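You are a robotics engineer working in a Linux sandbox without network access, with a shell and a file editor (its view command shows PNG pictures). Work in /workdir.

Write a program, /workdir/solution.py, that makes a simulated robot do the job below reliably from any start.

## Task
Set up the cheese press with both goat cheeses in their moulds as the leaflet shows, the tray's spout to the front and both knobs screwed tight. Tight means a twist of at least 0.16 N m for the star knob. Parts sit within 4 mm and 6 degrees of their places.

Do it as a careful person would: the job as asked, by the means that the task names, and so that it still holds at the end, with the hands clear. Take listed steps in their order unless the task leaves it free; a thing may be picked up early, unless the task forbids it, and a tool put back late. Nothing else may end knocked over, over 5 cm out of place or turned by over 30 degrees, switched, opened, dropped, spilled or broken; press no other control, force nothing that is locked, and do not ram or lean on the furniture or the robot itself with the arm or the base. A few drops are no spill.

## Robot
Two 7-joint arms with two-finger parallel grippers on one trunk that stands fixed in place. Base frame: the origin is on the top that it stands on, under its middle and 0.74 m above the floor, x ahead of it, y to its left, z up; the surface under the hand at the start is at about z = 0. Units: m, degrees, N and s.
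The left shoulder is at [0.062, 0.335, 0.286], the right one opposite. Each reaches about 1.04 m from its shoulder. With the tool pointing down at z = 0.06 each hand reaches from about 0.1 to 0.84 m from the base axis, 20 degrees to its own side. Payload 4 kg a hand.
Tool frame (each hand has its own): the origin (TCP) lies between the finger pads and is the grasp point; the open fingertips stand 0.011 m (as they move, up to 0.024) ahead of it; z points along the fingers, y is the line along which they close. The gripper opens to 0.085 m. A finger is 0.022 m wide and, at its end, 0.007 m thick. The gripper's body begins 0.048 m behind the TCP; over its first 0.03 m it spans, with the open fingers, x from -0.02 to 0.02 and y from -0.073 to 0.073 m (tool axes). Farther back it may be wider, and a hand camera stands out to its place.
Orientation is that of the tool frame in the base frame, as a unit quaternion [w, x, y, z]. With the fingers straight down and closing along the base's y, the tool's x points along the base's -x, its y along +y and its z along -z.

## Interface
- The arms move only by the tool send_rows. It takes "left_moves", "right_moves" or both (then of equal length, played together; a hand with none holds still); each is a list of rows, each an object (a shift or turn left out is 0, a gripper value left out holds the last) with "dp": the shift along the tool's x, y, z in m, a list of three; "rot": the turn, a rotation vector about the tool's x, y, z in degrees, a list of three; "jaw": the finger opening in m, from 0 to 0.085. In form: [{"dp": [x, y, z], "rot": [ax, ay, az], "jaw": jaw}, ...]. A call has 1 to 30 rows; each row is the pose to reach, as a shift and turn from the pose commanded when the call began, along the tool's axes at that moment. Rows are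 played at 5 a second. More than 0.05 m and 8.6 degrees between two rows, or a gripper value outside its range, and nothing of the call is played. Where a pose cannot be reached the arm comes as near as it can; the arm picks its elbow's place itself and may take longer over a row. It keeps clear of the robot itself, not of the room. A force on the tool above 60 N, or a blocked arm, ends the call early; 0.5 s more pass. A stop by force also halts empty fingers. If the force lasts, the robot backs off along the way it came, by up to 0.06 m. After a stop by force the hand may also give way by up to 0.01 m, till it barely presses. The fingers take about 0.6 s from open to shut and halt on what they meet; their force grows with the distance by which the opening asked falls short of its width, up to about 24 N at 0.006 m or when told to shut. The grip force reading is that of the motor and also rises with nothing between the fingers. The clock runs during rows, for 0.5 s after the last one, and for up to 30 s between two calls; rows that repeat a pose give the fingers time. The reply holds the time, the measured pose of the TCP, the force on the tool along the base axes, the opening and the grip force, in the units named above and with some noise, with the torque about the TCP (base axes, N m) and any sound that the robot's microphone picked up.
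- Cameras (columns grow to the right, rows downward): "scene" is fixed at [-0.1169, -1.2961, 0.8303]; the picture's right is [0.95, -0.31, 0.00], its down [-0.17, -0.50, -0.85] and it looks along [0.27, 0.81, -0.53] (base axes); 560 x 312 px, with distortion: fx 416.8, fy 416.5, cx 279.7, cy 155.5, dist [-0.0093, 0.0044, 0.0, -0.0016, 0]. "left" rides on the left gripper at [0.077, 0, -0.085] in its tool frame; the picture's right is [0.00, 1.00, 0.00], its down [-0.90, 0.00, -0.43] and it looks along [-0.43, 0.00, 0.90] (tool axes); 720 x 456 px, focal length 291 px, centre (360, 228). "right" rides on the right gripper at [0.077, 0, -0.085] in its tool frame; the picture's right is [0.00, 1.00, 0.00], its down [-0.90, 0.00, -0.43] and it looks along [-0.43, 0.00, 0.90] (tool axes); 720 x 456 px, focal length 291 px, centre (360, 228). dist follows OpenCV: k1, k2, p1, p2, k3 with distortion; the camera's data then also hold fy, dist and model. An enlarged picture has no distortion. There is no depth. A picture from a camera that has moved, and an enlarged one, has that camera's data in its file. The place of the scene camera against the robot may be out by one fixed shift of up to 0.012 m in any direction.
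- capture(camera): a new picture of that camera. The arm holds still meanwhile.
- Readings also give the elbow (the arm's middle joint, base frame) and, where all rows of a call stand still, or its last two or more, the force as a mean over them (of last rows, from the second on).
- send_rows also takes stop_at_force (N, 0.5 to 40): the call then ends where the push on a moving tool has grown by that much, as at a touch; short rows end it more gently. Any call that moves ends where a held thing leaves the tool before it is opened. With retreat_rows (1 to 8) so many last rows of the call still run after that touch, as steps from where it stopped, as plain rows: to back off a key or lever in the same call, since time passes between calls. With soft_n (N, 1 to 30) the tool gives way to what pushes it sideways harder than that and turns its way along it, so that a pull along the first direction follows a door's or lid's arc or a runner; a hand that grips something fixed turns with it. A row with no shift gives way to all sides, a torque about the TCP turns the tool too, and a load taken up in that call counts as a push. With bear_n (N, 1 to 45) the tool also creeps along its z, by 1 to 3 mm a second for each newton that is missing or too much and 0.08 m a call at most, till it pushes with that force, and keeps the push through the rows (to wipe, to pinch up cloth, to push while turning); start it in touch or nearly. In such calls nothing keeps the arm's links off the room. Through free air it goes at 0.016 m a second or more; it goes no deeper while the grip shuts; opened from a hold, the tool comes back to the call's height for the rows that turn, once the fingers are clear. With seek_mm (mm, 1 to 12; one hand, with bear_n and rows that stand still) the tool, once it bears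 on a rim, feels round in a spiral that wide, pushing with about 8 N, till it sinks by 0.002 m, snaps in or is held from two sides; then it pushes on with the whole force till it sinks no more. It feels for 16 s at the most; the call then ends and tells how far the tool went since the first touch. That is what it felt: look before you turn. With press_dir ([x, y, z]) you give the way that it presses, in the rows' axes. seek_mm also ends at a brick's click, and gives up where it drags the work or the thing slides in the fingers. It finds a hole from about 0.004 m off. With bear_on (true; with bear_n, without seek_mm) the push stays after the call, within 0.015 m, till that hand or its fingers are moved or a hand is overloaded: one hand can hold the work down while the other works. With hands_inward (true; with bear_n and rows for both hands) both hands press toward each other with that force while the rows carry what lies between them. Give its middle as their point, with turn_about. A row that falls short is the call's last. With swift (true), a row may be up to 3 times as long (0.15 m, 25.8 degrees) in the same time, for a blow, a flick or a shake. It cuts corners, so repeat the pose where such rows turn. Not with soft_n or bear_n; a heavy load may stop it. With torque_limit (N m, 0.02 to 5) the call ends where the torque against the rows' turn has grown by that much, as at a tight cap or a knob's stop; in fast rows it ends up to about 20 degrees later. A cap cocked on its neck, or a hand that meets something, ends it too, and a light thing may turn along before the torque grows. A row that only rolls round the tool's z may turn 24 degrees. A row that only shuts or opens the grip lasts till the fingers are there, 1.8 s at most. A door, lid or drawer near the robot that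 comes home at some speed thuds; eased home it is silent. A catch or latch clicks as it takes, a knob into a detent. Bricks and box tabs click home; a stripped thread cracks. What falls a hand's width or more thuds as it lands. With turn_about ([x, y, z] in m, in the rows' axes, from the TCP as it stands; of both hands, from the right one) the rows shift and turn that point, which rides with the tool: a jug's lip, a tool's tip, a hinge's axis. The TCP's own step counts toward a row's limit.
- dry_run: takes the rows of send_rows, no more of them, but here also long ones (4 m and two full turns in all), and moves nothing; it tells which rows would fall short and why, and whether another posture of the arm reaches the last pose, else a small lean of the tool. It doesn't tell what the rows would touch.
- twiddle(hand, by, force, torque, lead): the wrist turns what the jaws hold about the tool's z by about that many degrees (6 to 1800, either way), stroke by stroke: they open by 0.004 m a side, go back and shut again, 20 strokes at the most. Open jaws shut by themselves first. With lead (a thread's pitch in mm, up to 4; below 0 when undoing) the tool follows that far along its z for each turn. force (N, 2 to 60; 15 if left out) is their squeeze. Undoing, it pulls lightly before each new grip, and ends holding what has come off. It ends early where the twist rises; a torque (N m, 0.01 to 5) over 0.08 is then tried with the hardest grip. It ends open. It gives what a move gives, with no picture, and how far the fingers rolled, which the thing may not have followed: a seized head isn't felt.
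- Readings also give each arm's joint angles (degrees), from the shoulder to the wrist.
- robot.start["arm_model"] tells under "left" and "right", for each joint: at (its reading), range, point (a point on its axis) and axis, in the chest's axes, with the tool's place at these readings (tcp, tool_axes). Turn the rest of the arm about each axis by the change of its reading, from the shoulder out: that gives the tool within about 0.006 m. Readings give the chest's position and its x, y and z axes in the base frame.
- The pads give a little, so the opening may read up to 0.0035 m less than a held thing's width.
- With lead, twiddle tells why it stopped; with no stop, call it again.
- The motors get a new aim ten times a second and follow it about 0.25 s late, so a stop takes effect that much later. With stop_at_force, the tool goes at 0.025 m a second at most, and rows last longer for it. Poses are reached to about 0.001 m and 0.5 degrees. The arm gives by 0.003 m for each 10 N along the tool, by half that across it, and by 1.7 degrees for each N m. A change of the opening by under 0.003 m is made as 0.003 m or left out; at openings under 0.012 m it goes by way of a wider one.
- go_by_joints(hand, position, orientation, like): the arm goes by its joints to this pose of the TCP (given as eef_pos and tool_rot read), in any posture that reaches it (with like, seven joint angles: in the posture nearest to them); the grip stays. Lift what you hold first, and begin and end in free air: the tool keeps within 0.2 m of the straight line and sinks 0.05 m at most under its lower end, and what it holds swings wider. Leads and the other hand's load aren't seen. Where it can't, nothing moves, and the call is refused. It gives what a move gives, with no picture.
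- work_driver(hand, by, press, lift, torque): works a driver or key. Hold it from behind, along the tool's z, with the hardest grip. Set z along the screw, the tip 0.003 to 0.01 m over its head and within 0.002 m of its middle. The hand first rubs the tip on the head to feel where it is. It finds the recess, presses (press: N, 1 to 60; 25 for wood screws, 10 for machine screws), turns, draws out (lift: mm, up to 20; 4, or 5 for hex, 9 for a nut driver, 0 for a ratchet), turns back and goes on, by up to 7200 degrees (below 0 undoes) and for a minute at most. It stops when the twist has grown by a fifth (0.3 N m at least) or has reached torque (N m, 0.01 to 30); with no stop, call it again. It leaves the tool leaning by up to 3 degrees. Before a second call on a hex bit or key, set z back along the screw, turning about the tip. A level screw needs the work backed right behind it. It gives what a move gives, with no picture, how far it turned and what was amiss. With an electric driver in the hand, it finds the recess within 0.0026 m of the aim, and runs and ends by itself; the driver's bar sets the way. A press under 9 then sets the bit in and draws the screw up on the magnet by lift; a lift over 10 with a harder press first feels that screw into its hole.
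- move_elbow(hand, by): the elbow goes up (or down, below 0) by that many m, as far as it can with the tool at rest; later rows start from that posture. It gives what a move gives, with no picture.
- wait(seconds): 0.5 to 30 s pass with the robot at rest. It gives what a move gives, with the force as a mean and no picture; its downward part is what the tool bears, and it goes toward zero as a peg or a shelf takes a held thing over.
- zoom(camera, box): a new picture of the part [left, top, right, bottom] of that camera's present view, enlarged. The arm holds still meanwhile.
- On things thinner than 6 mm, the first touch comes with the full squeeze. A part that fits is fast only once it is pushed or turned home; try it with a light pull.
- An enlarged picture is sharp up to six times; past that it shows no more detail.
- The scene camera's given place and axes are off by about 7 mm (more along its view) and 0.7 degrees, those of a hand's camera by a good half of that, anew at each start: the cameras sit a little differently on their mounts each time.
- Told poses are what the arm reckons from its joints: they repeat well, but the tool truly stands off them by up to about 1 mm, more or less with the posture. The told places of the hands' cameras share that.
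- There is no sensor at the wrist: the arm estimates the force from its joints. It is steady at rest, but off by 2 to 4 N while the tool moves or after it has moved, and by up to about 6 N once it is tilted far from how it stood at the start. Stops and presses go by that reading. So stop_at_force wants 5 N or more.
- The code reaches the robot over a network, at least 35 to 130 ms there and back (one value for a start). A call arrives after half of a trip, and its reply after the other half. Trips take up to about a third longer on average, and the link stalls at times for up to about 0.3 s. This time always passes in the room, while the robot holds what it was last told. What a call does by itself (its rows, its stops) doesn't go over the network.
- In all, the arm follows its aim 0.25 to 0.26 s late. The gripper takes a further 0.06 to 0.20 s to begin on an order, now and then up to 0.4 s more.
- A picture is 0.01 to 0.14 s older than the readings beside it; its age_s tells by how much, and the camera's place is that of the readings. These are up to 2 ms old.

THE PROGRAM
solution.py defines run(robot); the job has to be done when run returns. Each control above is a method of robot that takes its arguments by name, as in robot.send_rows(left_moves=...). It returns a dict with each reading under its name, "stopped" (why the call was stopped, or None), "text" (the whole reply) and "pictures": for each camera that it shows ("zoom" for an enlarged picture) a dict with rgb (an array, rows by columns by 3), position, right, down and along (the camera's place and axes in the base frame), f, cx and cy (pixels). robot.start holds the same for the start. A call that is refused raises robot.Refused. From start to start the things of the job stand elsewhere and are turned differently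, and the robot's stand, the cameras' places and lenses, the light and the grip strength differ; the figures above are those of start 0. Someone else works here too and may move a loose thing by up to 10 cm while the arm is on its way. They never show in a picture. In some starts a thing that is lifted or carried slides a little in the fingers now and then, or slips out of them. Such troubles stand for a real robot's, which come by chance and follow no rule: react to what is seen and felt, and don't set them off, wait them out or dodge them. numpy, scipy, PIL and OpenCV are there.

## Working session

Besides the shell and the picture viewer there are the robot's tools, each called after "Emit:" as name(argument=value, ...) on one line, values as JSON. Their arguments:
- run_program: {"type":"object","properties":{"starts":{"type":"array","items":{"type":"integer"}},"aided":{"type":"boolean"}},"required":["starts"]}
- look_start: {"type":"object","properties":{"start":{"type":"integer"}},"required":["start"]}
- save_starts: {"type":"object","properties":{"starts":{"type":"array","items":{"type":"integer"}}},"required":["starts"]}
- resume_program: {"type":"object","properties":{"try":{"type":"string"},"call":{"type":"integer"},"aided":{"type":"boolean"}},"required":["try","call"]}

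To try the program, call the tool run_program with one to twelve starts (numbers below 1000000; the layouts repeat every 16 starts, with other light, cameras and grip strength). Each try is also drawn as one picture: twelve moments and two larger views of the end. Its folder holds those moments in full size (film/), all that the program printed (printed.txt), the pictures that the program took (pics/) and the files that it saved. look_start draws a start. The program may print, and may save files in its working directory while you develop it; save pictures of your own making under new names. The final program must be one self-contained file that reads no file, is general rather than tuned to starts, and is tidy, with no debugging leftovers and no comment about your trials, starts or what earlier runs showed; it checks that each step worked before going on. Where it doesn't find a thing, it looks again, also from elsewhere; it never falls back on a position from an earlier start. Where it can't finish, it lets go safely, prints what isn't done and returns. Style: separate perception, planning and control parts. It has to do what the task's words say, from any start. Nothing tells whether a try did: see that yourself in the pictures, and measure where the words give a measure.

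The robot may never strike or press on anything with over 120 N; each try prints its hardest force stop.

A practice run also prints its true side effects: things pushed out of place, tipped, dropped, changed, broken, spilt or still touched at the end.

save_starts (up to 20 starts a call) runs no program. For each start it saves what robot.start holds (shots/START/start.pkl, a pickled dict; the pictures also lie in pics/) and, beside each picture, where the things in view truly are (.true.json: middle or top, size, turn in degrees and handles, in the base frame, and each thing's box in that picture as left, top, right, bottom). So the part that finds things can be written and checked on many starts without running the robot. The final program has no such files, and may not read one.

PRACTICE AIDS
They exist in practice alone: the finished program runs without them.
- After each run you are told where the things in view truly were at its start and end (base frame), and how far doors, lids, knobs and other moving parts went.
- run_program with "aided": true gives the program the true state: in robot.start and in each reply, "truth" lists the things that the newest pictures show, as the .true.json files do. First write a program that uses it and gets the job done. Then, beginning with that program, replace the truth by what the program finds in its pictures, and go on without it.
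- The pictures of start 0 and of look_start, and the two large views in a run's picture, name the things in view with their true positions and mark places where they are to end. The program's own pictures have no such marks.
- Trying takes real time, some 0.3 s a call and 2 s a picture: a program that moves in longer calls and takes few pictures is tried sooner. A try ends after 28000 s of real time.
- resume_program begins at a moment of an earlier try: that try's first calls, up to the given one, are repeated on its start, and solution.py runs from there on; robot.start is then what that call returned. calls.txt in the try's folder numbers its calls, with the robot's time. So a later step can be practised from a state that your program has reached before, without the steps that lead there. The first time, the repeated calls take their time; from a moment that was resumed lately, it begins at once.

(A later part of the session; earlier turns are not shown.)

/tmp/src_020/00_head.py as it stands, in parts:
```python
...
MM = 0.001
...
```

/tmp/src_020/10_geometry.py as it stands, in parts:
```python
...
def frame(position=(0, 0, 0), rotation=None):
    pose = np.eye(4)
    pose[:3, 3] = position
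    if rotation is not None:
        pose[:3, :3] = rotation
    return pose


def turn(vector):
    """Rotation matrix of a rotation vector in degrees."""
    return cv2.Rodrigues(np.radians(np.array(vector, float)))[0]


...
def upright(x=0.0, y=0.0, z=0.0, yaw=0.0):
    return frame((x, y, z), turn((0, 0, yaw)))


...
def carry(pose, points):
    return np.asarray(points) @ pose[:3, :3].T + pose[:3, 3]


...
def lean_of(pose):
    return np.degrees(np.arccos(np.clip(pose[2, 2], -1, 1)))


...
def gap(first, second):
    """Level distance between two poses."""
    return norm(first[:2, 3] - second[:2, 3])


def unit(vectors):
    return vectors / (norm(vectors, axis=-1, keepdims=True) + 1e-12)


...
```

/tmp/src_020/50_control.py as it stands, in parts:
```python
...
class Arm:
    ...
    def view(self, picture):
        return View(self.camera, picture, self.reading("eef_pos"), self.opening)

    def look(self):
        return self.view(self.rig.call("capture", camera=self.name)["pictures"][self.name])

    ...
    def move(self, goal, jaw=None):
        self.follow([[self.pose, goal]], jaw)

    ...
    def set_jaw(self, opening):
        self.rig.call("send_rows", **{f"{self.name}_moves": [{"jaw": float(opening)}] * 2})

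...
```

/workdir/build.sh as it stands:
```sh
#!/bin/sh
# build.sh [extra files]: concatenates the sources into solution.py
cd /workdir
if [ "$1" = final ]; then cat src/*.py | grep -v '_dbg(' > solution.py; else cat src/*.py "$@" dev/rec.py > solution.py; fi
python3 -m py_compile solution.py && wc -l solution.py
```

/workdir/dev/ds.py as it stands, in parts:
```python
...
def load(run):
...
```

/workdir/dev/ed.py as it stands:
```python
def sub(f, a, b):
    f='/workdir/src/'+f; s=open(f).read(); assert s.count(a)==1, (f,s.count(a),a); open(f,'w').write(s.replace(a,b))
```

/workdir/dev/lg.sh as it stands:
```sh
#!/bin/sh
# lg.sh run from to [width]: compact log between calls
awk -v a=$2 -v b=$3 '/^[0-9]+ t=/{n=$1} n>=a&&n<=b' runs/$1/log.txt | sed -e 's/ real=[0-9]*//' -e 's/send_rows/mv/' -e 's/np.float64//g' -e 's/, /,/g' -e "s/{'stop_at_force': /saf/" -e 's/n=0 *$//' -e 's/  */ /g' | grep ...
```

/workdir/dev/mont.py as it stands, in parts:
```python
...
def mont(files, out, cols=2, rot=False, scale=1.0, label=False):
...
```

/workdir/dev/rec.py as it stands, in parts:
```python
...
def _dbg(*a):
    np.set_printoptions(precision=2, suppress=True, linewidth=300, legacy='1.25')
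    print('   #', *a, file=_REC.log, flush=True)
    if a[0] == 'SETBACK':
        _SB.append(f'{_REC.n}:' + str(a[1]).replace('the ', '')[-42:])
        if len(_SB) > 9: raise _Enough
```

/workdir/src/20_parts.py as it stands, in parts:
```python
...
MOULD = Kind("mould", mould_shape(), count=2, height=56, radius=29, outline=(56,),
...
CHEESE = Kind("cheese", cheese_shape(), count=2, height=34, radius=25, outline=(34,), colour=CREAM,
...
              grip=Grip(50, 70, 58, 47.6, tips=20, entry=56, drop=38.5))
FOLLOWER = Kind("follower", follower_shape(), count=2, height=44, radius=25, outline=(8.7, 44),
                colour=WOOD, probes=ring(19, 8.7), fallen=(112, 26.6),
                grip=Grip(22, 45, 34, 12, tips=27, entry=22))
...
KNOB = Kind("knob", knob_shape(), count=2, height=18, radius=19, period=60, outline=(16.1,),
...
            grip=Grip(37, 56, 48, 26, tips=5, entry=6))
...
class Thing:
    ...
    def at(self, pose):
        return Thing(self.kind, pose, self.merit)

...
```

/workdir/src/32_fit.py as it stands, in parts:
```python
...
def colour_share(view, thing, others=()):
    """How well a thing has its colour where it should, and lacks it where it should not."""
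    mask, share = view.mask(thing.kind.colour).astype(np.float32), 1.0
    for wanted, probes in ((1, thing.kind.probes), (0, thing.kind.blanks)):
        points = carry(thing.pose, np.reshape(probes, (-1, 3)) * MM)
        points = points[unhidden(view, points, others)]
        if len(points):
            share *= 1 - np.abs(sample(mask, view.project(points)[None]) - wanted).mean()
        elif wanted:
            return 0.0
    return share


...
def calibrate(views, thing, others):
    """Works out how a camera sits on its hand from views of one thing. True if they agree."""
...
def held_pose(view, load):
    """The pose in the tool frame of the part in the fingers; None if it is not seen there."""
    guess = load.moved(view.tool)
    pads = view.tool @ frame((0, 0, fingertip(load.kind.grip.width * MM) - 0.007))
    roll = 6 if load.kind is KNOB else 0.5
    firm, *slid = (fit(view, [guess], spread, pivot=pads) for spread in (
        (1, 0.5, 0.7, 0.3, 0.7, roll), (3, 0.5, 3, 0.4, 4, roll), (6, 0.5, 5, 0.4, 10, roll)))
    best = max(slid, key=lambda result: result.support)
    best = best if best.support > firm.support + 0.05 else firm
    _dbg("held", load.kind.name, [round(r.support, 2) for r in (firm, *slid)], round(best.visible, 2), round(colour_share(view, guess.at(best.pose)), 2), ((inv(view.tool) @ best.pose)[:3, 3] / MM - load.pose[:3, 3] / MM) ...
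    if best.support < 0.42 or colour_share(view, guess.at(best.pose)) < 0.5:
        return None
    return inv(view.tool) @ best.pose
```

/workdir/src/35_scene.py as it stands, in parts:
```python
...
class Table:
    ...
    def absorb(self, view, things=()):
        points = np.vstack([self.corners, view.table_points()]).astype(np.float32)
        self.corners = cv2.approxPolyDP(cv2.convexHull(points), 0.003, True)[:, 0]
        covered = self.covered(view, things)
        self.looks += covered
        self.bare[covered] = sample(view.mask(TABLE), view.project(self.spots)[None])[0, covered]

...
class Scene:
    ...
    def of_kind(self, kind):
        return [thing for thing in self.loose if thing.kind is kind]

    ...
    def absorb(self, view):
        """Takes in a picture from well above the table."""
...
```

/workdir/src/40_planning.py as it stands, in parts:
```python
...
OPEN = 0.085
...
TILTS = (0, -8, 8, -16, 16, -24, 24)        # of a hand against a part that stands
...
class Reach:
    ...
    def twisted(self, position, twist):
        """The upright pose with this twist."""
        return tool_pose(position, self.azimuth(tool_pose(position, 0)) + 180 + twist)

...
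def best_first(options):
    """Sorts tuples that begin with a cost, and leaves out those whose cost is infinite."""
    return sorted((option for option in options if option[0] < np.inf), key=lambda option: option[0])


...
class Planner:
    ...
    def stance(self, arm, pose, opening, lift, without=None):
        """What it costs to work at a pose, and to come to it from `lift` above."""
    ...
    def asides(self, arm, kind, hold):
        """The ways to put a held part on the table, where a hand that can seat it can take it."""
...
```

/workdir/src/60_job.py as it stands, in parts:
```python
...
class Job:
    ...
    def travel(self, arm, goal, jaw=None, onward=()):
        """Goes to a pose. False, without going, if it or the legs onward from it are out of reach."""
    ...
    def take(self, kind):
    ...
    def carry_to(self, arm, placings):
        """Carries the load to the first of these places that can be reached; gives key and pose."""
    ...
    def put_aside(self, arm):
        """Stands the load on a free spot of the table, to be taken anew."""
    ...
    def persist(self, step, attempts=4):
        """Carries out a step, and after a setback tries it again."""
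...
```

```bash
cd /workdir && cat src/20_parts.py
```

```text
# ----------------------------------------------------------------------------
# The parts of the press and the hand, as models
# ----------------------------------------------------------------------------

ROD_X, ROD_TOP = 85, 151
SEAT_X = 35
PITCH = 1.25
CAMERA_MOUNT = frame((0.077, 0, -0.085), turn((0, -25.5, 0)) @ turn((0, 0, 90)))


def base_shape():
    shape = Shape(3.0)
    shape.rectangle(114.6, 61.6, 30.7)
    shape.block((-114.6, -61.6, 0), (114.6, 61.6, 30.7))
    for a, b in CORNERS:
        shape.circle(3.1, 33, 50 * a, 43 * b)
    for x in (-ROD_X, ROD_X):
        shape.circle(11.4, 32, x)
        shape.circle(2.43, ROD_TOP, x)
        shape.drum(4, 34, ROD_TOP - 2, x)
    return shape


def tray_shape():
    shape = Shape(3.0)
    for x, y, spout in ((73, 39, 12.9), (70.3, 36.3, 10.2)):
        shape.chain([(-spout, -y), (-x, -y), (-x, y), (x, y), (x, -y), (spout, -y)], 17)
        for side in (-1, 1):
            shape.line((side * spout, -40, 12), (side * spout, -71, 12))
    shape.line((-10, -70.7, 4), (10, -70.7, 4))
    shape.block((-73, -39, 0), (73, 39, 4))
    shape.block((-12.9, -70.7, 0), (12.9, -39, 4))
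    shape.block((-73, 36.3, 0), (73, 39, 17))
    for side in (-1, 1):
        shape.block((side * 70.3, -39, 0), (side * 73, 39, 17))
        shape.block((side * 10.2, -39, 0), (side * 73, -36.3, 17))
    return shape


def plate_shape():
    shape = Shape(3.0)
    shape.rectangle(69, 35, 6)
    shape.block((-69, -35, 0), (69, 35, 6))
    shape.rectangle(1.96, 14.65, 26.9)
    shape.block((-1.96, -14.65, 6), (1.96, 14.65, 26.9))
    for x in (-SEAT_X, SEAT_X):
        shape.circle(33.1, 9.7, x)
    shape.spacing = 8.0
    for x in (-SEAT_X, SEAT_X):
        for slot in range(-3, 4):
            length = (23.1, 22.3, 19.7, 14.4)[abs(slot)]
            for edge in (x + 6 * slot - 1.04, x + 6 * slot + 1.04):
                shape.line((edge, -length, 6.1), (edge, length, 6.1))
    return shape


def mould_shape():
    shape = Shape()
    shape.circle(28.9, 56)
    shape.circle(27, 56)
    shape.circle(26.2, 0)
    shape.drum(28.9, 0, 56, bore=26.2)
    shape.spacing = 4.0
    shape.circle(28.9, 0)
    return shape


def cheese_shape():
    shape = Shape()
    shape.circle(24.3, 34)
    shape.circle(25, 1)
    shape.drum(25, 1, 33.5)
    return shape


def follower_shape():
    shape = Shape()
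    shape.circle(25.2, 8.7)
    shape.circle(10, 44)
    shape.drum(25.2, 0, 8.7, flanks=False)
    shape.drum(11, 10, 43)
    return shape


def beam_shape():
    shape = Shape(3.0)
    shape.rectangle(105, 17, 18)
    shape.block((-105, -17, 0), (105, 17, 18))
    shape.spacing = 0.8
    for x in (-ROD_X, ROD_X):
        shape.circle(4.85, 18, x)
    return shape


def knob_shape():
    shape = Shape()
    for radius, z, count in ((17.86, 16.1, 61), (4.07, 17.7, 25)):
        angle = np.linspace(0, 2 * np.pi, count)
        lobed = radius * (1 + 0.069 * np.cos(6 * angle))
        shape.curve(np.c_[lobed * np.cos(angle), lobed * np.sin(angle), 0 * angle + z])
    shape.drum(17.5, 0, 16, flanks=False)
    return shape


def leaflet_shape():
    shape = Shape(8.0)
    shape.chain([(-210, -96), (210, -96)], 0)
    shape.chain([(-210, 36), (210, 36)], 265)
    for x in (-210, 210):
        shape.line((x, -96, 0), (x, 36, 265))
    for z in range(0, 265, 20):
        shape.block((-210, -96 + z / 2, 0), (210, 96, min(z + 20, 265)))
    return shape


def fingertip(opening):
    """How far the fingertips stand ahead of the TCP; they swing forward as they close."""
    return np.interp(opening, (0.02, 0.035, 0.05, 0.06, 0.07, 0.085),
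                     (0.024, 0.023, 0.0207, 0.0188, 0.016, 0.0108))


def gripper_shape(opening):
    """The solids of the gripper in the tool frame, for what they hide from its camera."""
    shape = Shape()
    inner, tip = opening / 2 / MM, fingertip(opening) / MM
    shape.block((-30, -45, -120), (16, 45, -54))
    for side in (-1, 1):
        shape.block((-11, side * inner, tip - 38), (11, side * (inner + 7), tip))
        shape.block((-7, side * (inner + 6), tip - 50), (7, side * (inner + 15), tip - 10))
        shape.block((-19, side * (inner * 0.55 + 4), -90), (19, side * (inner + 10), tip - 54))
        shape.block((-14, side * (inner + 2), -90), (14, side * (inner + 31), tip - 48))
        shape.block((-14, side * inner, -90), (14, side * (60 + inner / 3), -50))
    return shape


def hand_balls(opening):
    """Balls (x, y, z, radius) in the tool frame that fill out the hand, for keeping it clear."""
    inner, tip = opening / 2 / MM, fingertip(opening) / MM
    balls = [(0, 0, -88, 40), (0, 0, -140, 46), (0, 0, -200, 48), (0, 0, -260, 50),
             (55, 0, -125, 26)]
    for side in (-1, 1):
        balls += [(79, side * 8, -102, 21), (56, side * 24, -158, 22), (-41, side * 8, -97, 12),
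                  (-41, side * 8, -115, 12)]
        balls += [(x, side * (inner + 4), tip - 4, 4) for x in (-7, 0, 7)]
        balls += [(0, side * (inner + 8), tip - 22, 8), (0, side * (inner + 10), tip - 42, 12),
                  (0, side * (inner + 20), tip - 58, 14), (0, side * (42 + inner / 3), -78, 18)]
    return np.array(balls) * MM


def robot_shape(shoulders):
    """The mast and the columns that the arms stand on."""
    shape = Shape()
    shape.drum(50, 0, 60, flanks=False)
    shape.block((-110, -28, 60), (62, 28, 118))
    for z in range(100, 700, 100):
        shape.drum(28, z, z + 100, 10 - z / 5, flanks=False)
    for shoulder in shoulders:
        shape.drum(55, 0, 340, *shoulder[:2] / MM, flanks=False)
        shape.drum(78, 230, 340, *shoulder[:2] / MM, flanks=False)
    return shape


# Colours as ranges of warmth, greenness and lightness, all in logs relative to the table.
TABLE = ((-0.25, 0.17), (-0.07, 0.07), (-0.8, 0.7))
GREY = ((0.15, 0.45), (-0.06, 0.05), (-0.6, 2.0))
PAPER = ((0.15, 0.5), (-0.06, 0.06), (0.0, 2.0))
STEEL = ((-0.25, 0.65), (-0.1, 0.1), (-1.0, 2.0))
CREAM = ((0.36, 0.72), (0.035, 0.2), (-0.4, 2.0))
WOOD = ((0.64, 1.35), (-0.12, 0.18), (-0.9, 1.0))
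RED = ((0.6, 3.0), (-1.5, -0.18), (-2.0, 1.0))
GREEN = ((-0.6, 0.35), (0.17, 1.2), (-1.6, 1.0))


@dataclass(frozen=True)
class Grip:
    """How a part is held and set in. Lengths in mm."""
    width: float            # of the part between the pads
    opening: float          # of the jaws on the way in
    release: float          # of the jaws on the way out
    squeeze: float          # asked of the jaws while holding
    tips: float             # height of the fingertips over the part's underside
    entry: float            # height over its seat at which the part meets its guides
    yaws: tuple = (0,)      # of the tool against the part
    setback: float = 0.0    # of the TCP from the part's middle, away from the camera
    lean: float = 0.0       # degrees by which the hand has to lean to pass between the rods
    drop: float = 0.0       # height over its seat at which it is let go


@dataclass(frozen=True, eq=False)
class Kind:
    """A sort of thing. Lengths in mm."""
    name: str
    shape: Shape
    count: int = 1
    height: float = 0.0
    radius: float = 0.0     # of the circle round it
    period: float = 0.0     # degrees after which it looks the same; 0 where it is round
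    outline: tuple = ()     # heights of the edges that it is recognised by
    colour: tuple = GREY
    probes: list = ()       # points that show the colour
    blanks: list = ()       # points that do not
    levels: tuple = (0,)    # heights at which it may be found standing
    fallen: tuple = ()      # lean and height of its origin where it has fallen on its side
    grip: Grip = None


def ring(radius, z, count=8):
    return [(radius * np.cos(a), radius * np.sin(a), z)
            for a in np.linspace(0, 2 * np.pi, count, endpoint=False)]


def patch(xs, ys, z):
    return [(x, y, z) for x, y in product(xs, ys)]


LEAFLET = Kind("leaflet", leaflet_shape(), height=265, radius=232, period=360, outline=(0,),
               colour=PAPER,
               probes=patch(range(-200, 201, 25), (-90,), 12) + patch((-200, 200), (-66,), 60)
               + patch((-200, 200), (-36,), 120),
               blanks=patch((-235, -222, 222, 235), (-92,), 4) + patch((-150, 0, 150), (-108,), 0))
BASE = Kind("press base", base_shape(), height=151, radius=131, period=180, outline=(30.7,),
            probes=patch((-104, -80, -35, 35, 80, 104), (-53, 53), 30.7)
            + patch((-104, 104), (-20, 20), 30.7))
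TRAY = Kind("tray", tray_shape(), height=17, radius=83, period=360, outline=(17, 12), colour=STEEL,
            probes=patch((-50, 0, 50), (-20, 20), 17),
            grip=Grip(78, 85, 85, 68, tips=4, entry=9, yaws=(0, 180), setback=26, lean=-1.5))
PLATE = Kind("drain plate", plate_shape(), height=28, radius=78, period=180, outline=(6, 9.7),
             colour=GREEN, probes=patch((-62, -35, 0, 35, 62), (-28, 28), 6),
             grip=Grip(4.5, 30, 20, 0, tips=12, entry=13, yaws=(90,)))
MOULD = Kind("mould", mould_shape(), count=2, height=56, radius=29, outline=(56,),
             probes=ring(27.5, 56), fallen=(90, 28.9), grip=Grip(58, 80, 70, 48, tips=36, entry=6))
CHEESE = Kind("cheese", cheese_shape(), count=2, height=34, radius=25, outline=(34,), colour=CREAM,
              probes=ring(16, 34), levels=(10, 0), fallen=(90, 25),
              grip=Grip(50, 70, 58, 47.6, tips=20, entry=56, drop=38.5))
FOLLOWER = Kind("follower", follower_shape(), count=2, height=44, radius=25, outline=(8.7, 44),
                colour=WOOD, probes=ring(19, 8.7), fallen=(112, 26.6),
                grip=Grip(22, 45, 34, 12, tips=27, entry=22))
BEAM = Kind("beam", beam_shape(), height=18, radius=107, period=180, outline=(18,), colour=WOOD,
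            probes=patch((-96, -65, -30, 0, 30, 65, 96), (-9, 9), 18),
            blanks=patch((-ROD_X, ROD_X), (0,), 18) + patch((-60, 60), (-36, 36), 9),
            grip=Grip(34, 56, 48, 24, tips=4, entry=32))
KNOB = Kind("knob", knob_shape(), count=2, height=18, radius=19, period=60, outline=(16.1,),
            colour=RED, probes=ring(11, 16.1), fallen=(90, 17),
            grip=Grip(37, 56, 48, 26, tips=5, entry=6))
PARTS = (TRAY, PLATE, MOULD, CHEESE, FOLLOWER, BEAM, KNOB)

# For each part: what it is set on, and its seats in that thing's frame, in mm.
SEATS = {
    TRAY: (BASE, [(0, 0, 31)]),
    PLATE: (TRAY, [(0, 0, 4)]),
    MOULD: (PLATE, [(-SEAT_X, 0, 6), (SEAT_X, 0, 6)]),
    CHEESE: (MOULD, [(0, 0, 0)]),
    FOLLOWER: (MOULD, [(0, 0, 34)]),
    BEAM: (BASE, [(0, 0, 119)]),
    KNOB: (BASE, [(-ROD_X, 0, 145), (ROD_X, 0, 145)]),
}


@dataclass(eq=False)
class Thing:
    kind: Kind
    pose: np.ndarray
    merit: float = 0.0      # how well a picture bore it out

    @property
    def lying(self):
        return lean_of(self.pose) > 45

    @property
    def outline(self):
        return carry(self.pose, self.kind.shape.points)

    def hides(self, eye, points, margin):
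        inverse = inv(self.pose)
        return self.kind.shape.hides(carry(inverse, eye), carry(inverse, points), margin)

    def distance(self, points):
        return self.kind.shape.distance(carry(inv(self.pose), points))

    def at(self, pose):
        return Thing(self.kind, pose, self.merit)

    def moved(self, motion):
        return self.at(motion @ self.pose)


def facing(pose, yaw, kind):
    """A part's pose, turned as near to this yaw as its symmetry allows."""
    change = wrap(yaw - yaw_of(pose))
    if kind.period > 90:
        change = kind.period * round(change / kind.period)
    return pose @ upright(yaw=change)
```

```bash
cd /workdir && cat src/30_perception.py; cat dev/replay.py dev/mont.py; dev/lg.sh 021_start5 55 70 | head -40; ls runs/021_start5/pics | head -50
```

```text
# ----------------------------------------------------------------------------
# Perception: pictures
# ----------------------------------------------------------------------------

def table_colour(rgb):
    """Colour of the table top, the bluest large surface in a picture."""
    pixels = cv2.blur(rgb, (5, 5))[::3, ::3].reshape(-1, 3) + 2.0
    red, green, blue = np.log(pixels).T
    plain = (np.abs(green - (red + blue) / 2) < 0.12) & (green > np.percentile(green, 30))
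    bluest = np.percentile((blue - red)[plain], 85)
    return np.median(pixels[plain & (np.abs(blue - red - bluest) < 0.08)], axis=0)


class Camera:
    """What is known of a hand's camera: its colour balance and how it sits on its mount."""

    def __init__(self, picture):
        self.white = table_colour(picture["rgb"])
        self.lens = {key: picture[key] for key in ("f", "cx", "cy")}
        self.size = picture["rgb"].shape[1::-1]
        self.correction = np.zeros(6)
        self.calibrated = False


class Sight:
    """The geometry of a camera at one pose of its hand."""

    def __init__(self, camera, tool, opening, lens=None):
        lens = lens or camera.lens
        self.camera = camera
        self.tool = tool
        self.gripper = gripper_shape(opening)
        self.focal = lens["f"]
        self.centre = np.array([lens["cx"], lens["cy"]]) - 0.5

    @property
    def pose(self):
        return self.tool @ CAMERA_MOUNT @ nudge(self.camera.correction)

    @property
    def eye(self):
        return self.pose[:3, 3]

    def project(self, points, pose=None):
        local = carry(inv(self.pose if pose is None else pose), points)
        return local[..., :2] / np.maximum(local[..., 2:], 1e-3) * self.focal + self.centre

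    def rays(self, pixels):
        flat = (pixels - self.centre) / self.focal
        return np.c_[flat, np.ones(len(flat))] @ self.pose[:3, :3].T

    def shows(self, points):
        """Which points are in the picture and clear of the gripper."""
        pixels = self.project(points)
        shown = ((pixels > 4) & (pixels < np.subtract(self.camera.size, 5))).all(1)
        inverse = inv(self.tool)
        margin = (1.0 if self.camera.calibrated else 5.0) * MM
        shown[shown] = ~self.gripper.hides(carry(inverse, self.eye),
                                           carry(inverse, points[shown]), margin)
        return shown


class View(Sight):
    """A picture of a hand's camera."""

    def __init__(self, camera, picture, position, opening):
        axes = np.transpose([picture["right"], picture["down"], picture["along"]])
        rotation = Rotation.from_matrix(axes).as_matrix() @ CAMERA_MOUNT[:3, :3].T
        super().__init__(camera, frame(position, rotation), opening, picture)
        balanced = ((picture["rgb"] + 2.0) / camera.white).astype(np.float32)
        self.image = cv2.GaussianBlur(balanced, (0, 0), 0.8)
        self.glare = (picture["rgb"][..., :2].min(2) > 245).astype(np.uint8)

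    @cached_property
    def tint(self):
        red, green, blue = np.moveaxis(np.log(self.image), 2, 0)
        return np.dstack([red - blue, green - (red + blue) / 2, (red + green + blue) / 3])

    @cached_property
    def slopes(self):
        return [cv2.Sobel(self.image, -1, *order) / 8 for order in ((1, 0), (0, 1))]

    @cached_property
    def grain(self):
        """The slope that noise alone gives, and that an edge has to stand out from."""
        return max(np.median(norm(self.slopes[0][::4, ::4], axis=2)), 0.005)

    @cached_property
    def open_part(self):
        """Mask of the picture without the gripper."""
        width, height = self.camera.size
        pixels = np.stack(np.meshgrid(np.arange(2, width, 4), np.arange(2, height, 4)), -1)
        shown = self.shows(self.eye + 0.4 * self.rays(pixels.reshape(-1, 2)))
        return cv2.resize(shown.reshape(pixels.shape[:2]).astype(np.uint8), (width, height))

    def mask(self, colour):
        low, high = np.transpose(colour)
        mask = cv2.inRange(self.tint, low, high) // 255
        return mask | self.glare if colour in (GREY, PAPER, STEEL, CREAM) else mask

    def table_points(self):
        """Points, on the table's plane, of the outlines of the large table-coloured areas."""
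        mask = cv2.morphologyEx(self.mask(TABLE) & self.open_part, cv2.MORPH_OPEN, np.ones((7, 7)))
        outlines = cv2.findContours(mask, cv2.RETR_EXTERNAL, cv2.CHAIN_APPROX_SIMPLE)[0]
        pixels = [line[:, 0] for line in outlines if cv2.contourArea(line) > 6000]
        rays = unit(self.rays(np.vstack(pixels + [np.zeros((0, 2))])))
        rays = rays[rays[:, 2] < -0.35]
        return (self.eye - rays * self.eye[2] / rays[:, 2:])[:, :2]


def sample(image, pixels):
    """An image's values at an array of pixels with two leading axes."""
    return cv2.remap(image, pixels.astype(np.float32), None, cv2.INTER_LINEAR)
exec(open('/workdir/dev/ds.py').read())
class FA:
    def __init__(s,st,name,cam):
        s.name=name; s.reach=Reach(st,name); s.camera=cam; s.load=None; s.pose=tool_pose(st[name+'_eef_pos'],0); s.opening=OPEN
    @property
    def twist(s): return s.reach.twist(s.pose)
def setup(run):
    st,cams,V=load(run); arms=[FA(st,h,cams[h]) for h in('left','right')]
    for m in re.finditer(r'(?m)^\d+ \S+ \S+ capture (.).*\n(?:   #.*\n)*?   # calibrated [a-z ]+ \d \[([^\]]*)\]',open(run+'/log.txt').read()):
        c=cams['left' if m[1]=='l' else 'right']; c.saved=np.array(m[2].split(),float)[:6]
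    sc=Scene([a.reach.shoulder for a in arms]); return st,cams,V,arms,sc,Planner(sc,arms)
def use_cal(cams):
    for c in cams.values():
        if hasattr(c,'saved'): c.correction=c.saved; c.calibrated=True
import sys, cv2, numpy as np
def mont(files, out, cols=2, rot=False, scale=1.0, label=False):
    ims=[cv2.imread(f) if isinstance(f,str) else f for f in files]
    if rot: ims=[cv2.rotate(i,cv2.ROTATE_180) for i in ims]
    if scale!=1: ims=[cv2.resize(i,None,fx=scale,fy=scale,interpolation=cv2.INTER_AREA if scale<1 else cv2.INTER_CUBIC) for i in ims]
    h=max(i.shape[0] for i in ims); w=max(i.shape[1] for i in ims)
    rows=(len(ims)+cols-1)//cols
    o=np.zeros((rows*h,cols*w,3),np.uint8)
    for k,i in enumerate(ims):
        o[k//cols*h:k//cols*h+i.shape[0],k%cols*w:k%cols*w+i.shape[1]]=i
        if label and isinstance(files[k],str): cv2.putText(o,'/'.join(files[k].split('/')[-3::2]),(k%cols*w+4,k//cols*h+14),0,0.45,(0,255,255),1)
    cv2.imwrite(out,o)
if __name__=='__main__':
    import argparse
    p=argparse.ArgumentParser(); p.add_argument('out'); p.add_argument('files',nargs='+'); p.add_argument('-c',type=int,default=2); p.add_argument('-r',action='store_true'); p.add_argument('-s',type=float,default=1); p.add_argument('-l',action='store_true')
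    a=p.parse_args(); mont(a.files,a.out,a.c,a.r,a.s,a.l)
55 t=126.2 mv l n=11 saf8} p=[465.1,246.1,40.7] F=[1.6,0.1,-1.0] T=0.12 w=0.0804 g=0.0 j=[30,53,-15,104,58,67,18]
56 t=127.1 mv l n=2 p=[464.9,245.2,41.3] F=[1.5,-1.0,-1.1] T=0.16 w=0.0804 g=0.1 j=[31,53,-15,104,58,67,18]
57 t=128.1 mv l n=2 p=[465.5,246.0,41.3] F=[1.0,-1.4,-1.2] T=0.12 w=0.0804 g=0.0 j=[31,53,-15,104,58,66,18]
58 t=129.1 mv l n=2 p=[465.0,245.2,41.0] F=[0.6,-1.6,-2.1] T=0.22 w=0.0804 g=0.0 j=[30,53,-15,104,57,67,19]
59 t=130.5 mv l n=2 p=[464.9,245.2,41.0] F=[0.5,-1.8,-2.1] T=0.29 w=0.0576 g=28.6 j=[30,53,-15,104,57,67,19]
60 t=131.7 mv l n=3 p=[464.8,245.6,65.9] F=[0.2,-1.6,-1.7] T=0.13 w=0.0576 g=28.6 j=[30,50,-16,104,56,69,21]
61 t=131.7 capture l 
 # held mould [0.6,0.62,0.62] 0.77 0.12 [0.15 0.07 0.31] [-0.14 0.5 0.4 ]
 # SETBACK the mould is not in the fingers as it should be
62 t=134.4 mv l n=10 p=[426.3,97.8,219.1] F=[0.8,-0.6,-1.4] T=0.26 w=0.0576 g=28.8 j=[43,43,-21,81,42,97,32]
64 t=138.6 mv l n=15 p=[179.1,103.4,192.4] F=[0.4,-3.4,0.3] T=0.3 w=0.0804 g=0.1 j=[66,35,-32,108,31,89,5] heard: thud
65 t=138.6 capture l 
 # press 0.0 0.0 inf [ 390.7 -143.5 0. ] 93.65
 # scene [('leaf',687,111,-92,0.64),('pres',391,-143,94,0.72),('tray',505,110,-77,0.69),('drai',249,102,125,0.71),('chee',443,-563,0,0.71),('foll',411,-319,0,0.77),('knob',418,-453,31,0.89),
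67 t=142.8 mv l n=13 p=[269.3,27.9,191.4] F=[-1.0,-1.1,-2.2] T=-0.1 w=0.0804 g=0.1 j=[56,47,-22,78,25,103,7]
68 t=142.8 capture l 
 # press 0.0 0.0 inf [ 390.7 -143.5 0. ] 93.65
 # scene [('leaf',687,111,-92,0.64),('pres',391,-143,94,0.72),('tray',505,110,-77,0.69),('drai',249,102,125,0.71),('chee',443,-563,0,0.71),('foll',411,-319,0,0.77),('knob',418,-453,31,0.89),
69 t=145.9 mv l n=10 p=[268.6,179.4,73.8] F=[0.4,-1.6,-1.5] T=0.26 w=0.0804 g=0.0 j=[47,48,-20,111,33,72,0]
70 t=145.9 capture l 
 # settle mould 0.62 [268.8 187.1 0. ] -0.0 [-0.2 -0.5]
0006.pkl
0009.pkl
000_left.json
000_left.png
000_right.json
000_right.png
000_scene.json
000_scene.png
0013.pkl
0016.pkl
0023.pkl
0025.pkl
0027.pkl
0029.pkl
0036.pkl
0038.pkl
0040.pkl
0042.pkl
0051.pkl
0053.pkl
0061.pkl
0065.pkl
0068.pkl
0070.pkl
0077.pkl
0081.pkl
0083.pkl
0089.pkl
008_right.json
008_right.png
0097.pkl
0100.pkl
0102.pkl
0110.pkl
012_right.json
012_right.png
017_left.json
017_left.png
022_right.json
022_right.png
031_left.json
031_left.png
034_left.json
034_left.png
036_left.json
036_left.png
039_left.json
039_left.png
049_right.json
049_right.png
```

```bash
cd /workdir && cat dev/ds.py; cat > /tmp/v1.py <<'E'
exec(open('/workdir/dev/replay.py').read())
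from dev.mont import mont
import sys
ims=[]
for run,ns in (('runs/021_start5',(61,110)),('runs/021_start6',(71,)),('runs/021_start9',(117,))):
    st,cams,V=load(run)
    print(run,sorted(V)[-8:])
    for n in ns:
        import pickle
        r=pickle.load(open(f'{run}/pics/{n:04d}.pkl','rb'))
        p=list(r['pictures'].values())[0]
        ims.append(p['rgb'][...,::-1].copy())
mont(ims,'/workdir/dev/a.png',2)
E
PYTHONPATH=/workdir python3 /tmp/v1.py
```

```text
import pickle,sys,glob,json,time,re
exec(''.join(open(f).read() for f in sorted(glob.glob('/workdir/src/*.py')))); sys.path.insert(0,'/workdir/dev'); from mont import mont
def _dbg(*a): print('#',*a)
np.set_printoptions(precision=2,suppress=True,linewidth=170)
NAMES={'press base':BASE,'whey tray':TRAY,'drain plate':PLATE,'cheese mould':MOULD,'fresh goat cheese':CHEESE,'wooden follower':FOLLOWER,'press beam':BEAM,'star knob':KNOB,'leaflet':LEAFLET}
def truth_things(lists):
    T={}
    for l in lists:
        for t in l or []:
            if t['name'] in NAMES:
                p=upright(*t['centre'][:2],t['foot_top_z'][0],t['yaw'])
                if t['name']=='whey tray': p=p@frame((0,.0165,0))
                T[(t['name'],tuple(t['centre']))]=Thing(NAMES[t['name']],p)
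    return list(T.values())
def load(run):
    st=pickle.load(open(run+'/start.pkl','rb')); cams={h:Camera(st['pictures'][h]) for h in('left','right')}
    V={}
    def mk(h,pic,r):
        v=View(cams[h],pic,r[h+'_eef_pos'],r[h+'_gripper_width']); v.rgb=pic['rgb']; v.st=r; v.hand=h; return v
    for k,h in((-1,'left'),(0,'right')): V[k]=mk(h,st['pictures'][h],st)
    pk=sorted(glob.glob(run+'/pics/*.pkl')); pn=sorted([f for f in glob.glob(run+'/pics/*.png') if '/000_' not in f],key=lambda f:int(f.split('/')[-1].split('_')[0]))
    for a,b in zip(pk,pn):
        r=pickle.load(open(a,'rb')); V[r['n']]=mk(r['call'][1]['camera'],dict(r['pic'],rgb=cv2.imread(b)[...,::-1].copy()),r)
    return st,cams,V
def draw(v,things,im=None,col=(0,0,255),k=1):
    if im is None: im=cv2.resize(v.rgb[...,::-1],None,fx=k,fy=k,interpolation=cv2.INTER_CUBIC)
    for t in things:
        P,_=t.kind.shape.edges(carry(inv(t.pose),v.eye))
        for u in (v.project(carry(t.pose,P))+.5)*k-.5:
            if np.abs(u).max()<5000: cv2.circle(im,tuple(int(x) for x in np.round(u*8)),6,col,-1,16,3)
    return im
def survey_runs(): return {int(r.split('start')[1]):r for r in glob.glob('/workdir/runs/01[01]_start*')}Traceback (most recent call last):
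  File "/tmp/v1.py", line 1, in <module>
    exec(open('/workdir/dev/replay.py').read())
    ~~~~^^^^^^^^^^^^^^^^^^^^^^^^^^^^^^^^^^^^^^^
  File "<string>", line 1, in <module>
  File "<string>", line 2, in <module>
  File "<string>", line 11, in <module>
ModuleNotFoundError: No module named 'cv2'
```

View /workdir/dev/a.png

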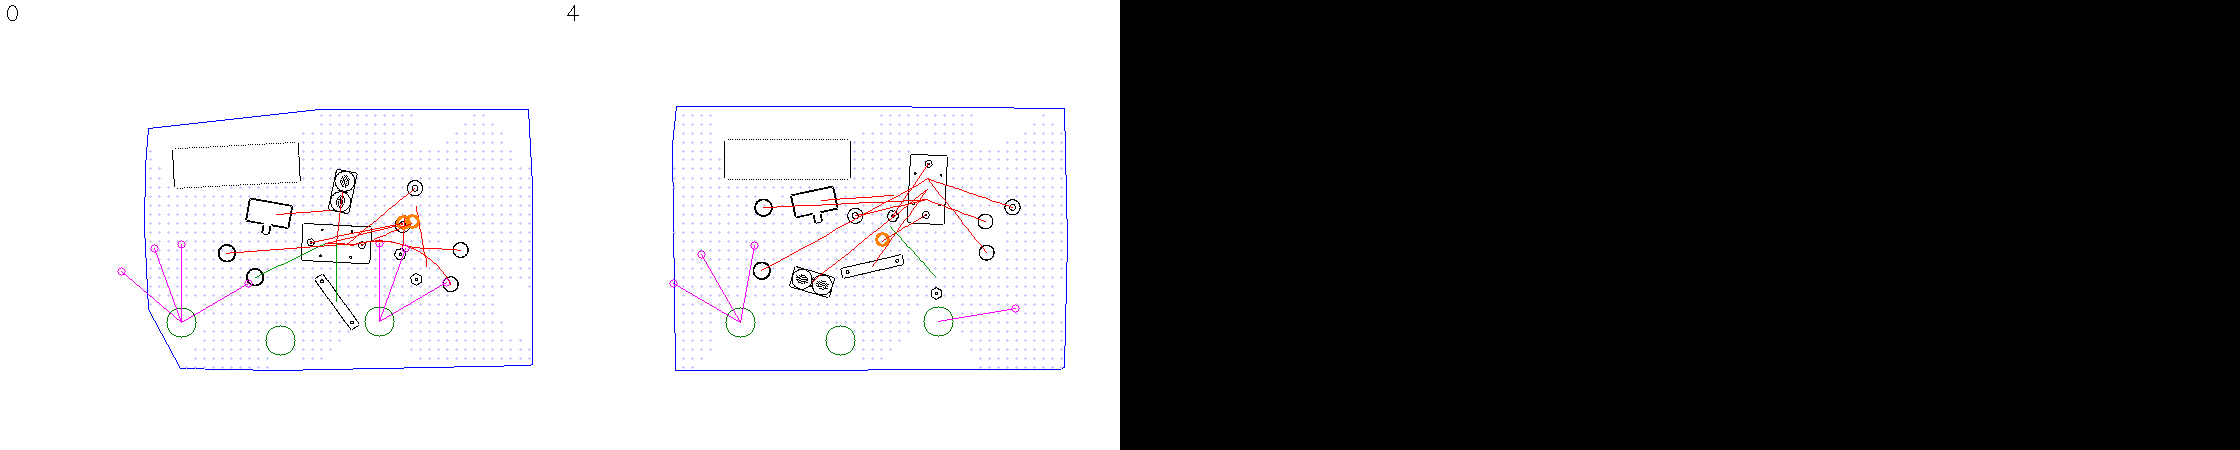

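```bash
cd /workdir && cat > /tmp/v1.py <<'E'
exec(open('/workdir/dev/replay.py').read())
ims=[]
for run,ns in (('runs/021_start5',(61,110)),('runs/021_start6',(71,)),('runs/021_start9',(117,))):
    st,cams,V=load(run)
    print(run,sorted(V)[-8:])
    for n in ns:
        ims.append(V[n].rgb[...,::-1].copy())
mont(ims,'/workdir/dev/a.png',2)
E
python3 /tmp/v1.py
```

```text
runs/021_start5 [77, 81, 83, 89, 97, 100, 102, 110]
runs/021_start6 [31, 36, 38, 46, 59, 62, 64, 71]
runs/021_start9 [83, 88, 90, 96, 104, 107, 109, 117]
```

View /workdir/dev/a.png

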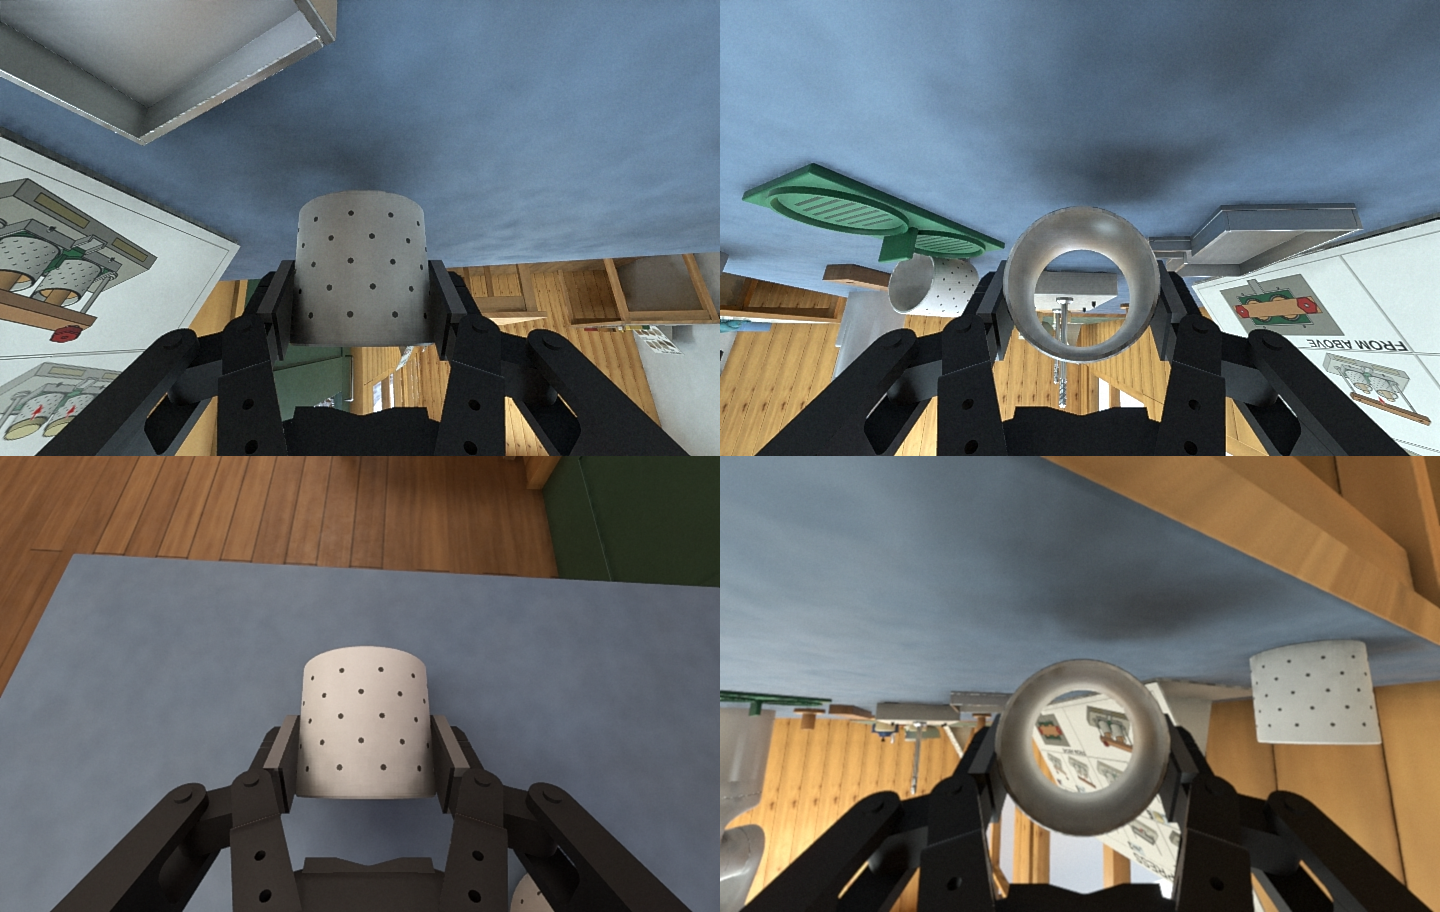

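```bash
cd /workdir && cat > /tmp/e.py <<'E'
exec(open('/workdir/dev/ed.py').read())
sub('src/32_fit.py','''    mask, share = view.mask(thing.kind.colour).astype(np.float32), 1.0
    for wanted, probes in ((1, thing.kind.probes), (0, thing.kind.blanks)):
        points = carry(thing.pose, np.reshape(probes, (-1, 3)) * MM)
''','''    kind, share = thing.kind, 1.0
    mask = view.mask(kind.colour).astype(np.float32)
    side_on = kind.fallen and unit(carry(inv(thing.pose), view.eye) - (0, 0, kind.height * MM))[2] < 0.4
    for wanted, probes in ((1, kind.probes), (0, kind.blanks)):
        points = carry(thing.pose, np.reshape(probes, (-1, 3)) * (1, 1, 0.75 if side_on else 1) * MM)
''')
sub('src/32_fit.py','''    if best.support < 0.42 or colour_share(view, guess.at(best.pose)) < 0.5:
        return None
''','''    if best.support < (0.42 if colour_share(view, guess.at(best.pose)) >= 0.5 else 0.58):
        return None
''')
E
python3 /tmp/e.py
cat > /tmp/exp.py <<'E'

def run(robot):
    job = Job(robot); sc = job.scene; P = job.planner
    job.persist(job.survey, 2)
    for arm in job.arms:
        with suppress(Setback): job.calibrate(arm)
    global TILTS
    P.seatings = lambda *a: []
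    def grab(kind):
        if not any(a.load for a in job.arms): job.take(kind)
    for kind in (MOULD, CHEESE, FOLLOWER, KNOB):
      try:
        keep = TILTS; TILTS = (45, -45)
        try: job.persist(lambda: grab(kind))
        finally: TILTS = keep
        arm = next(a for a in job.arms if a.load)
        hold = inv(arm.load.pose)
        spot = P.asides(arm, kind, hold)[0][2] @ arm.load.pose
        lean, h = kind.fallen; opts = []
        for yaw in range(0, 360, 25):
            for sgn in (1, -1):
                ax = hold[:3, 1] * sgn
                pose = upright(*spot[:2, 3], 0, yaw) @ frame((0, 0, (h + 8) * MM), turn(ax * 92)) @ frame((0, 0, -kind.height / 2 * MM)) @ hold
                if lean_of(pose) > 120: opts.append((P.stance(arm, pose, kind.grip.opening * MM, 0.05), None, pose))
        _, pose = job.carry_to(arm, best_first(opts))
        if pose is None:
            print(kind.name, 'not laid'); job.put_aside(arm); continue
        arm.move(pose); arm.set_jaw(kind.grip.opening * MM); arm.load = None
        arm.move(arm.overhead); sc.upset = True
        _dbg('LAID', kind.name, (spot[:2, 3] / MM).round())
        job.travel(arm, arm.reach.twisted(np.r_[spot[:2, 3], 0.2], 0), OPEN)
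        others = sc.of_kind(kind)
        sc.absorb(arm.look())
        allof = sc.of_kind; sc.of_kind = lambda k: [t for t in allof(k) if k is not kind or gap(t.pose, spot) < 0.2 and (t.lying or gap(t.pose, spot) < 0.05)]
        try:
            job.persist(lambda: grab(kind), 2)
            arm = next(a for a in job.arms if a.load)
            job.persist(lambda: arm.load and job.put_aside(arm), 2)
            job.travel(arm, arm.reach.twisted(np.r_[sc.loose[-1].pose[:2, 3], 0.2], 0), OPEN)
            sc.of_kind = allof
            sc.absorb(arm.look())
            print(kind.name, 'stood', [(bool(t.lying), round(float(t.merit), 2)) for t in allof(kind)])
        except Setback as e:
            print(kind.name, e)
        sc.of_kind = allof; P.failures.clear()
      except Setback as e:
        print('outer', kind.name, e)
E
./build.sh /tmp/exp.py; cat dev/rec.py
```

```text
2247 solution.py


# ---- development recorder ----
import pickle as _pickle, time as _time
class _Rec:
    def __init__(s, robot):
        s.robot = robot; s.start = robot.start; s.Refused = robot.Refused; s.n = 0; s.last = dict(robot.start); s.log = open('log.txt', 'w'); s.t0 = _time.time()
        _pickle.dump({k: v for k, v in robot.start.items()}, open('start.pkl', 'wb'))
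    def __getattr__(s, name):
        def f(**kw):
            r = getattr(s.robot, name)(**kw); s.n += 1
            s.last.update(r)
            h = kw.get('hand') or kw.get('camera') or ('left' if 'left_moves' in kw else 'right')
            rows = kw.get(h + '_moves', [])
            extra = [l[:260] for l in r['text'].split('\n') if not l.startswith(('left_', 'right_', 'right joints', 'left joints', 'chest', 'clock', 'taken', 'truth'))]
            opts = {k: v for k, v in kw.items() if not k.endswith('_moves') and k not in ('hand', 'camera', 'box')}
            line = f"{s.n} t={s.last['clock']} real={_time.time()-s.t0:.0f} {name} {h[0]} n={len(rows)} {opts or ''}"
            if h + '_eef_pos' in r:
                line += f" p={[round(1000*x,1) for x in r[h+'_eef_pos']]} F={r[h+'_ft_force']} T={r[h+'_ft_torque'][2]} w={r[h+'_gripper_width']} g={r[h+'_grasp_force']} j={[round(x) for x in r[h+'_joint angles']]}"
            print(line, *extra, file=s.log, flush=True)
            if r.get('pictures'):
                st = {k: v for k, v in s.last.items() if k not in ('pictures', 'text', 'arm_model')}
                st['pic'] = {k: v for k, v in list(r['pictures'].values())[0].items() if k != 'rgb'}; st['call'] = (name, kw); st['n'] = s.n
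                _pickle.dump(st, open(f'pics/{s.n:04d}.pkl', 'wb'))
            return r
        return f
_run = run
def run(robot):
    global _REC
    _REC = _Rec(robot)
    try: _run(_REC)
    except _Enough: print('aborted')
    print('setbacks:', _SB)
class _Enough(BaseException): pass
_SB = []
def _dbg(*a):
    np.set_printoptions(precision=2, suppress=True, linewidth=300, legacy='1.25')
    print('   #', *a, file=_REC.log, flush=True)
    if a[0] == 'SETBACK':
        _SB.append(f'{_REC.n}:' + str(a[1]).replace('the ', '')[-42:])
        if len(_SB) > 9: raise _EnoughTraceback (most recent call last):
  File "/tmp/e.py", line 2, in <module>
    sub('src/32_fit.py','''    mask, share = view.mask(thing.kind.colour).astype(np.float32), 1.0
    ~~~^^^^^^^^^^^^^^^^^^^^^^^^^^^^^^^^^^^^^^^^^^^^^^^^^^^^^^^^^^^^^^^^^^^^^^^^^^^^^^^^^^^^^^^^^^
        for wanted, probes in ((1, thing.kind.probes), (0, thing.kind.blanks)):
        ^^^^^^^^^^^^^^^^^^^^^^^^^^^^^^^^^^^^^^^^^^^^^^^^^^^^^^^^^^^^^^^^^^^^^^^
    ...<5 lines>...
            points = carry(thing.pose, np.reshape(probes, (-1, 3)) * (1, 1, 0.75 if side_on else 1) * MM)
            ^^^^^^^^^^^^^^^^^^^^^^^^^^^^^^^^^^^^^^^^^^^^^^^^^^^^^^^^^^^^^^^^^^^^^^^^^^^^^^^^^^^^^^^^^^^^^
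    ''')
    ^^^^
  File "<string>", line 2, in sub
FileNotFoundError: [Errno 2] No such file or directory: '/workdir/src/src/32_fit.py'
```

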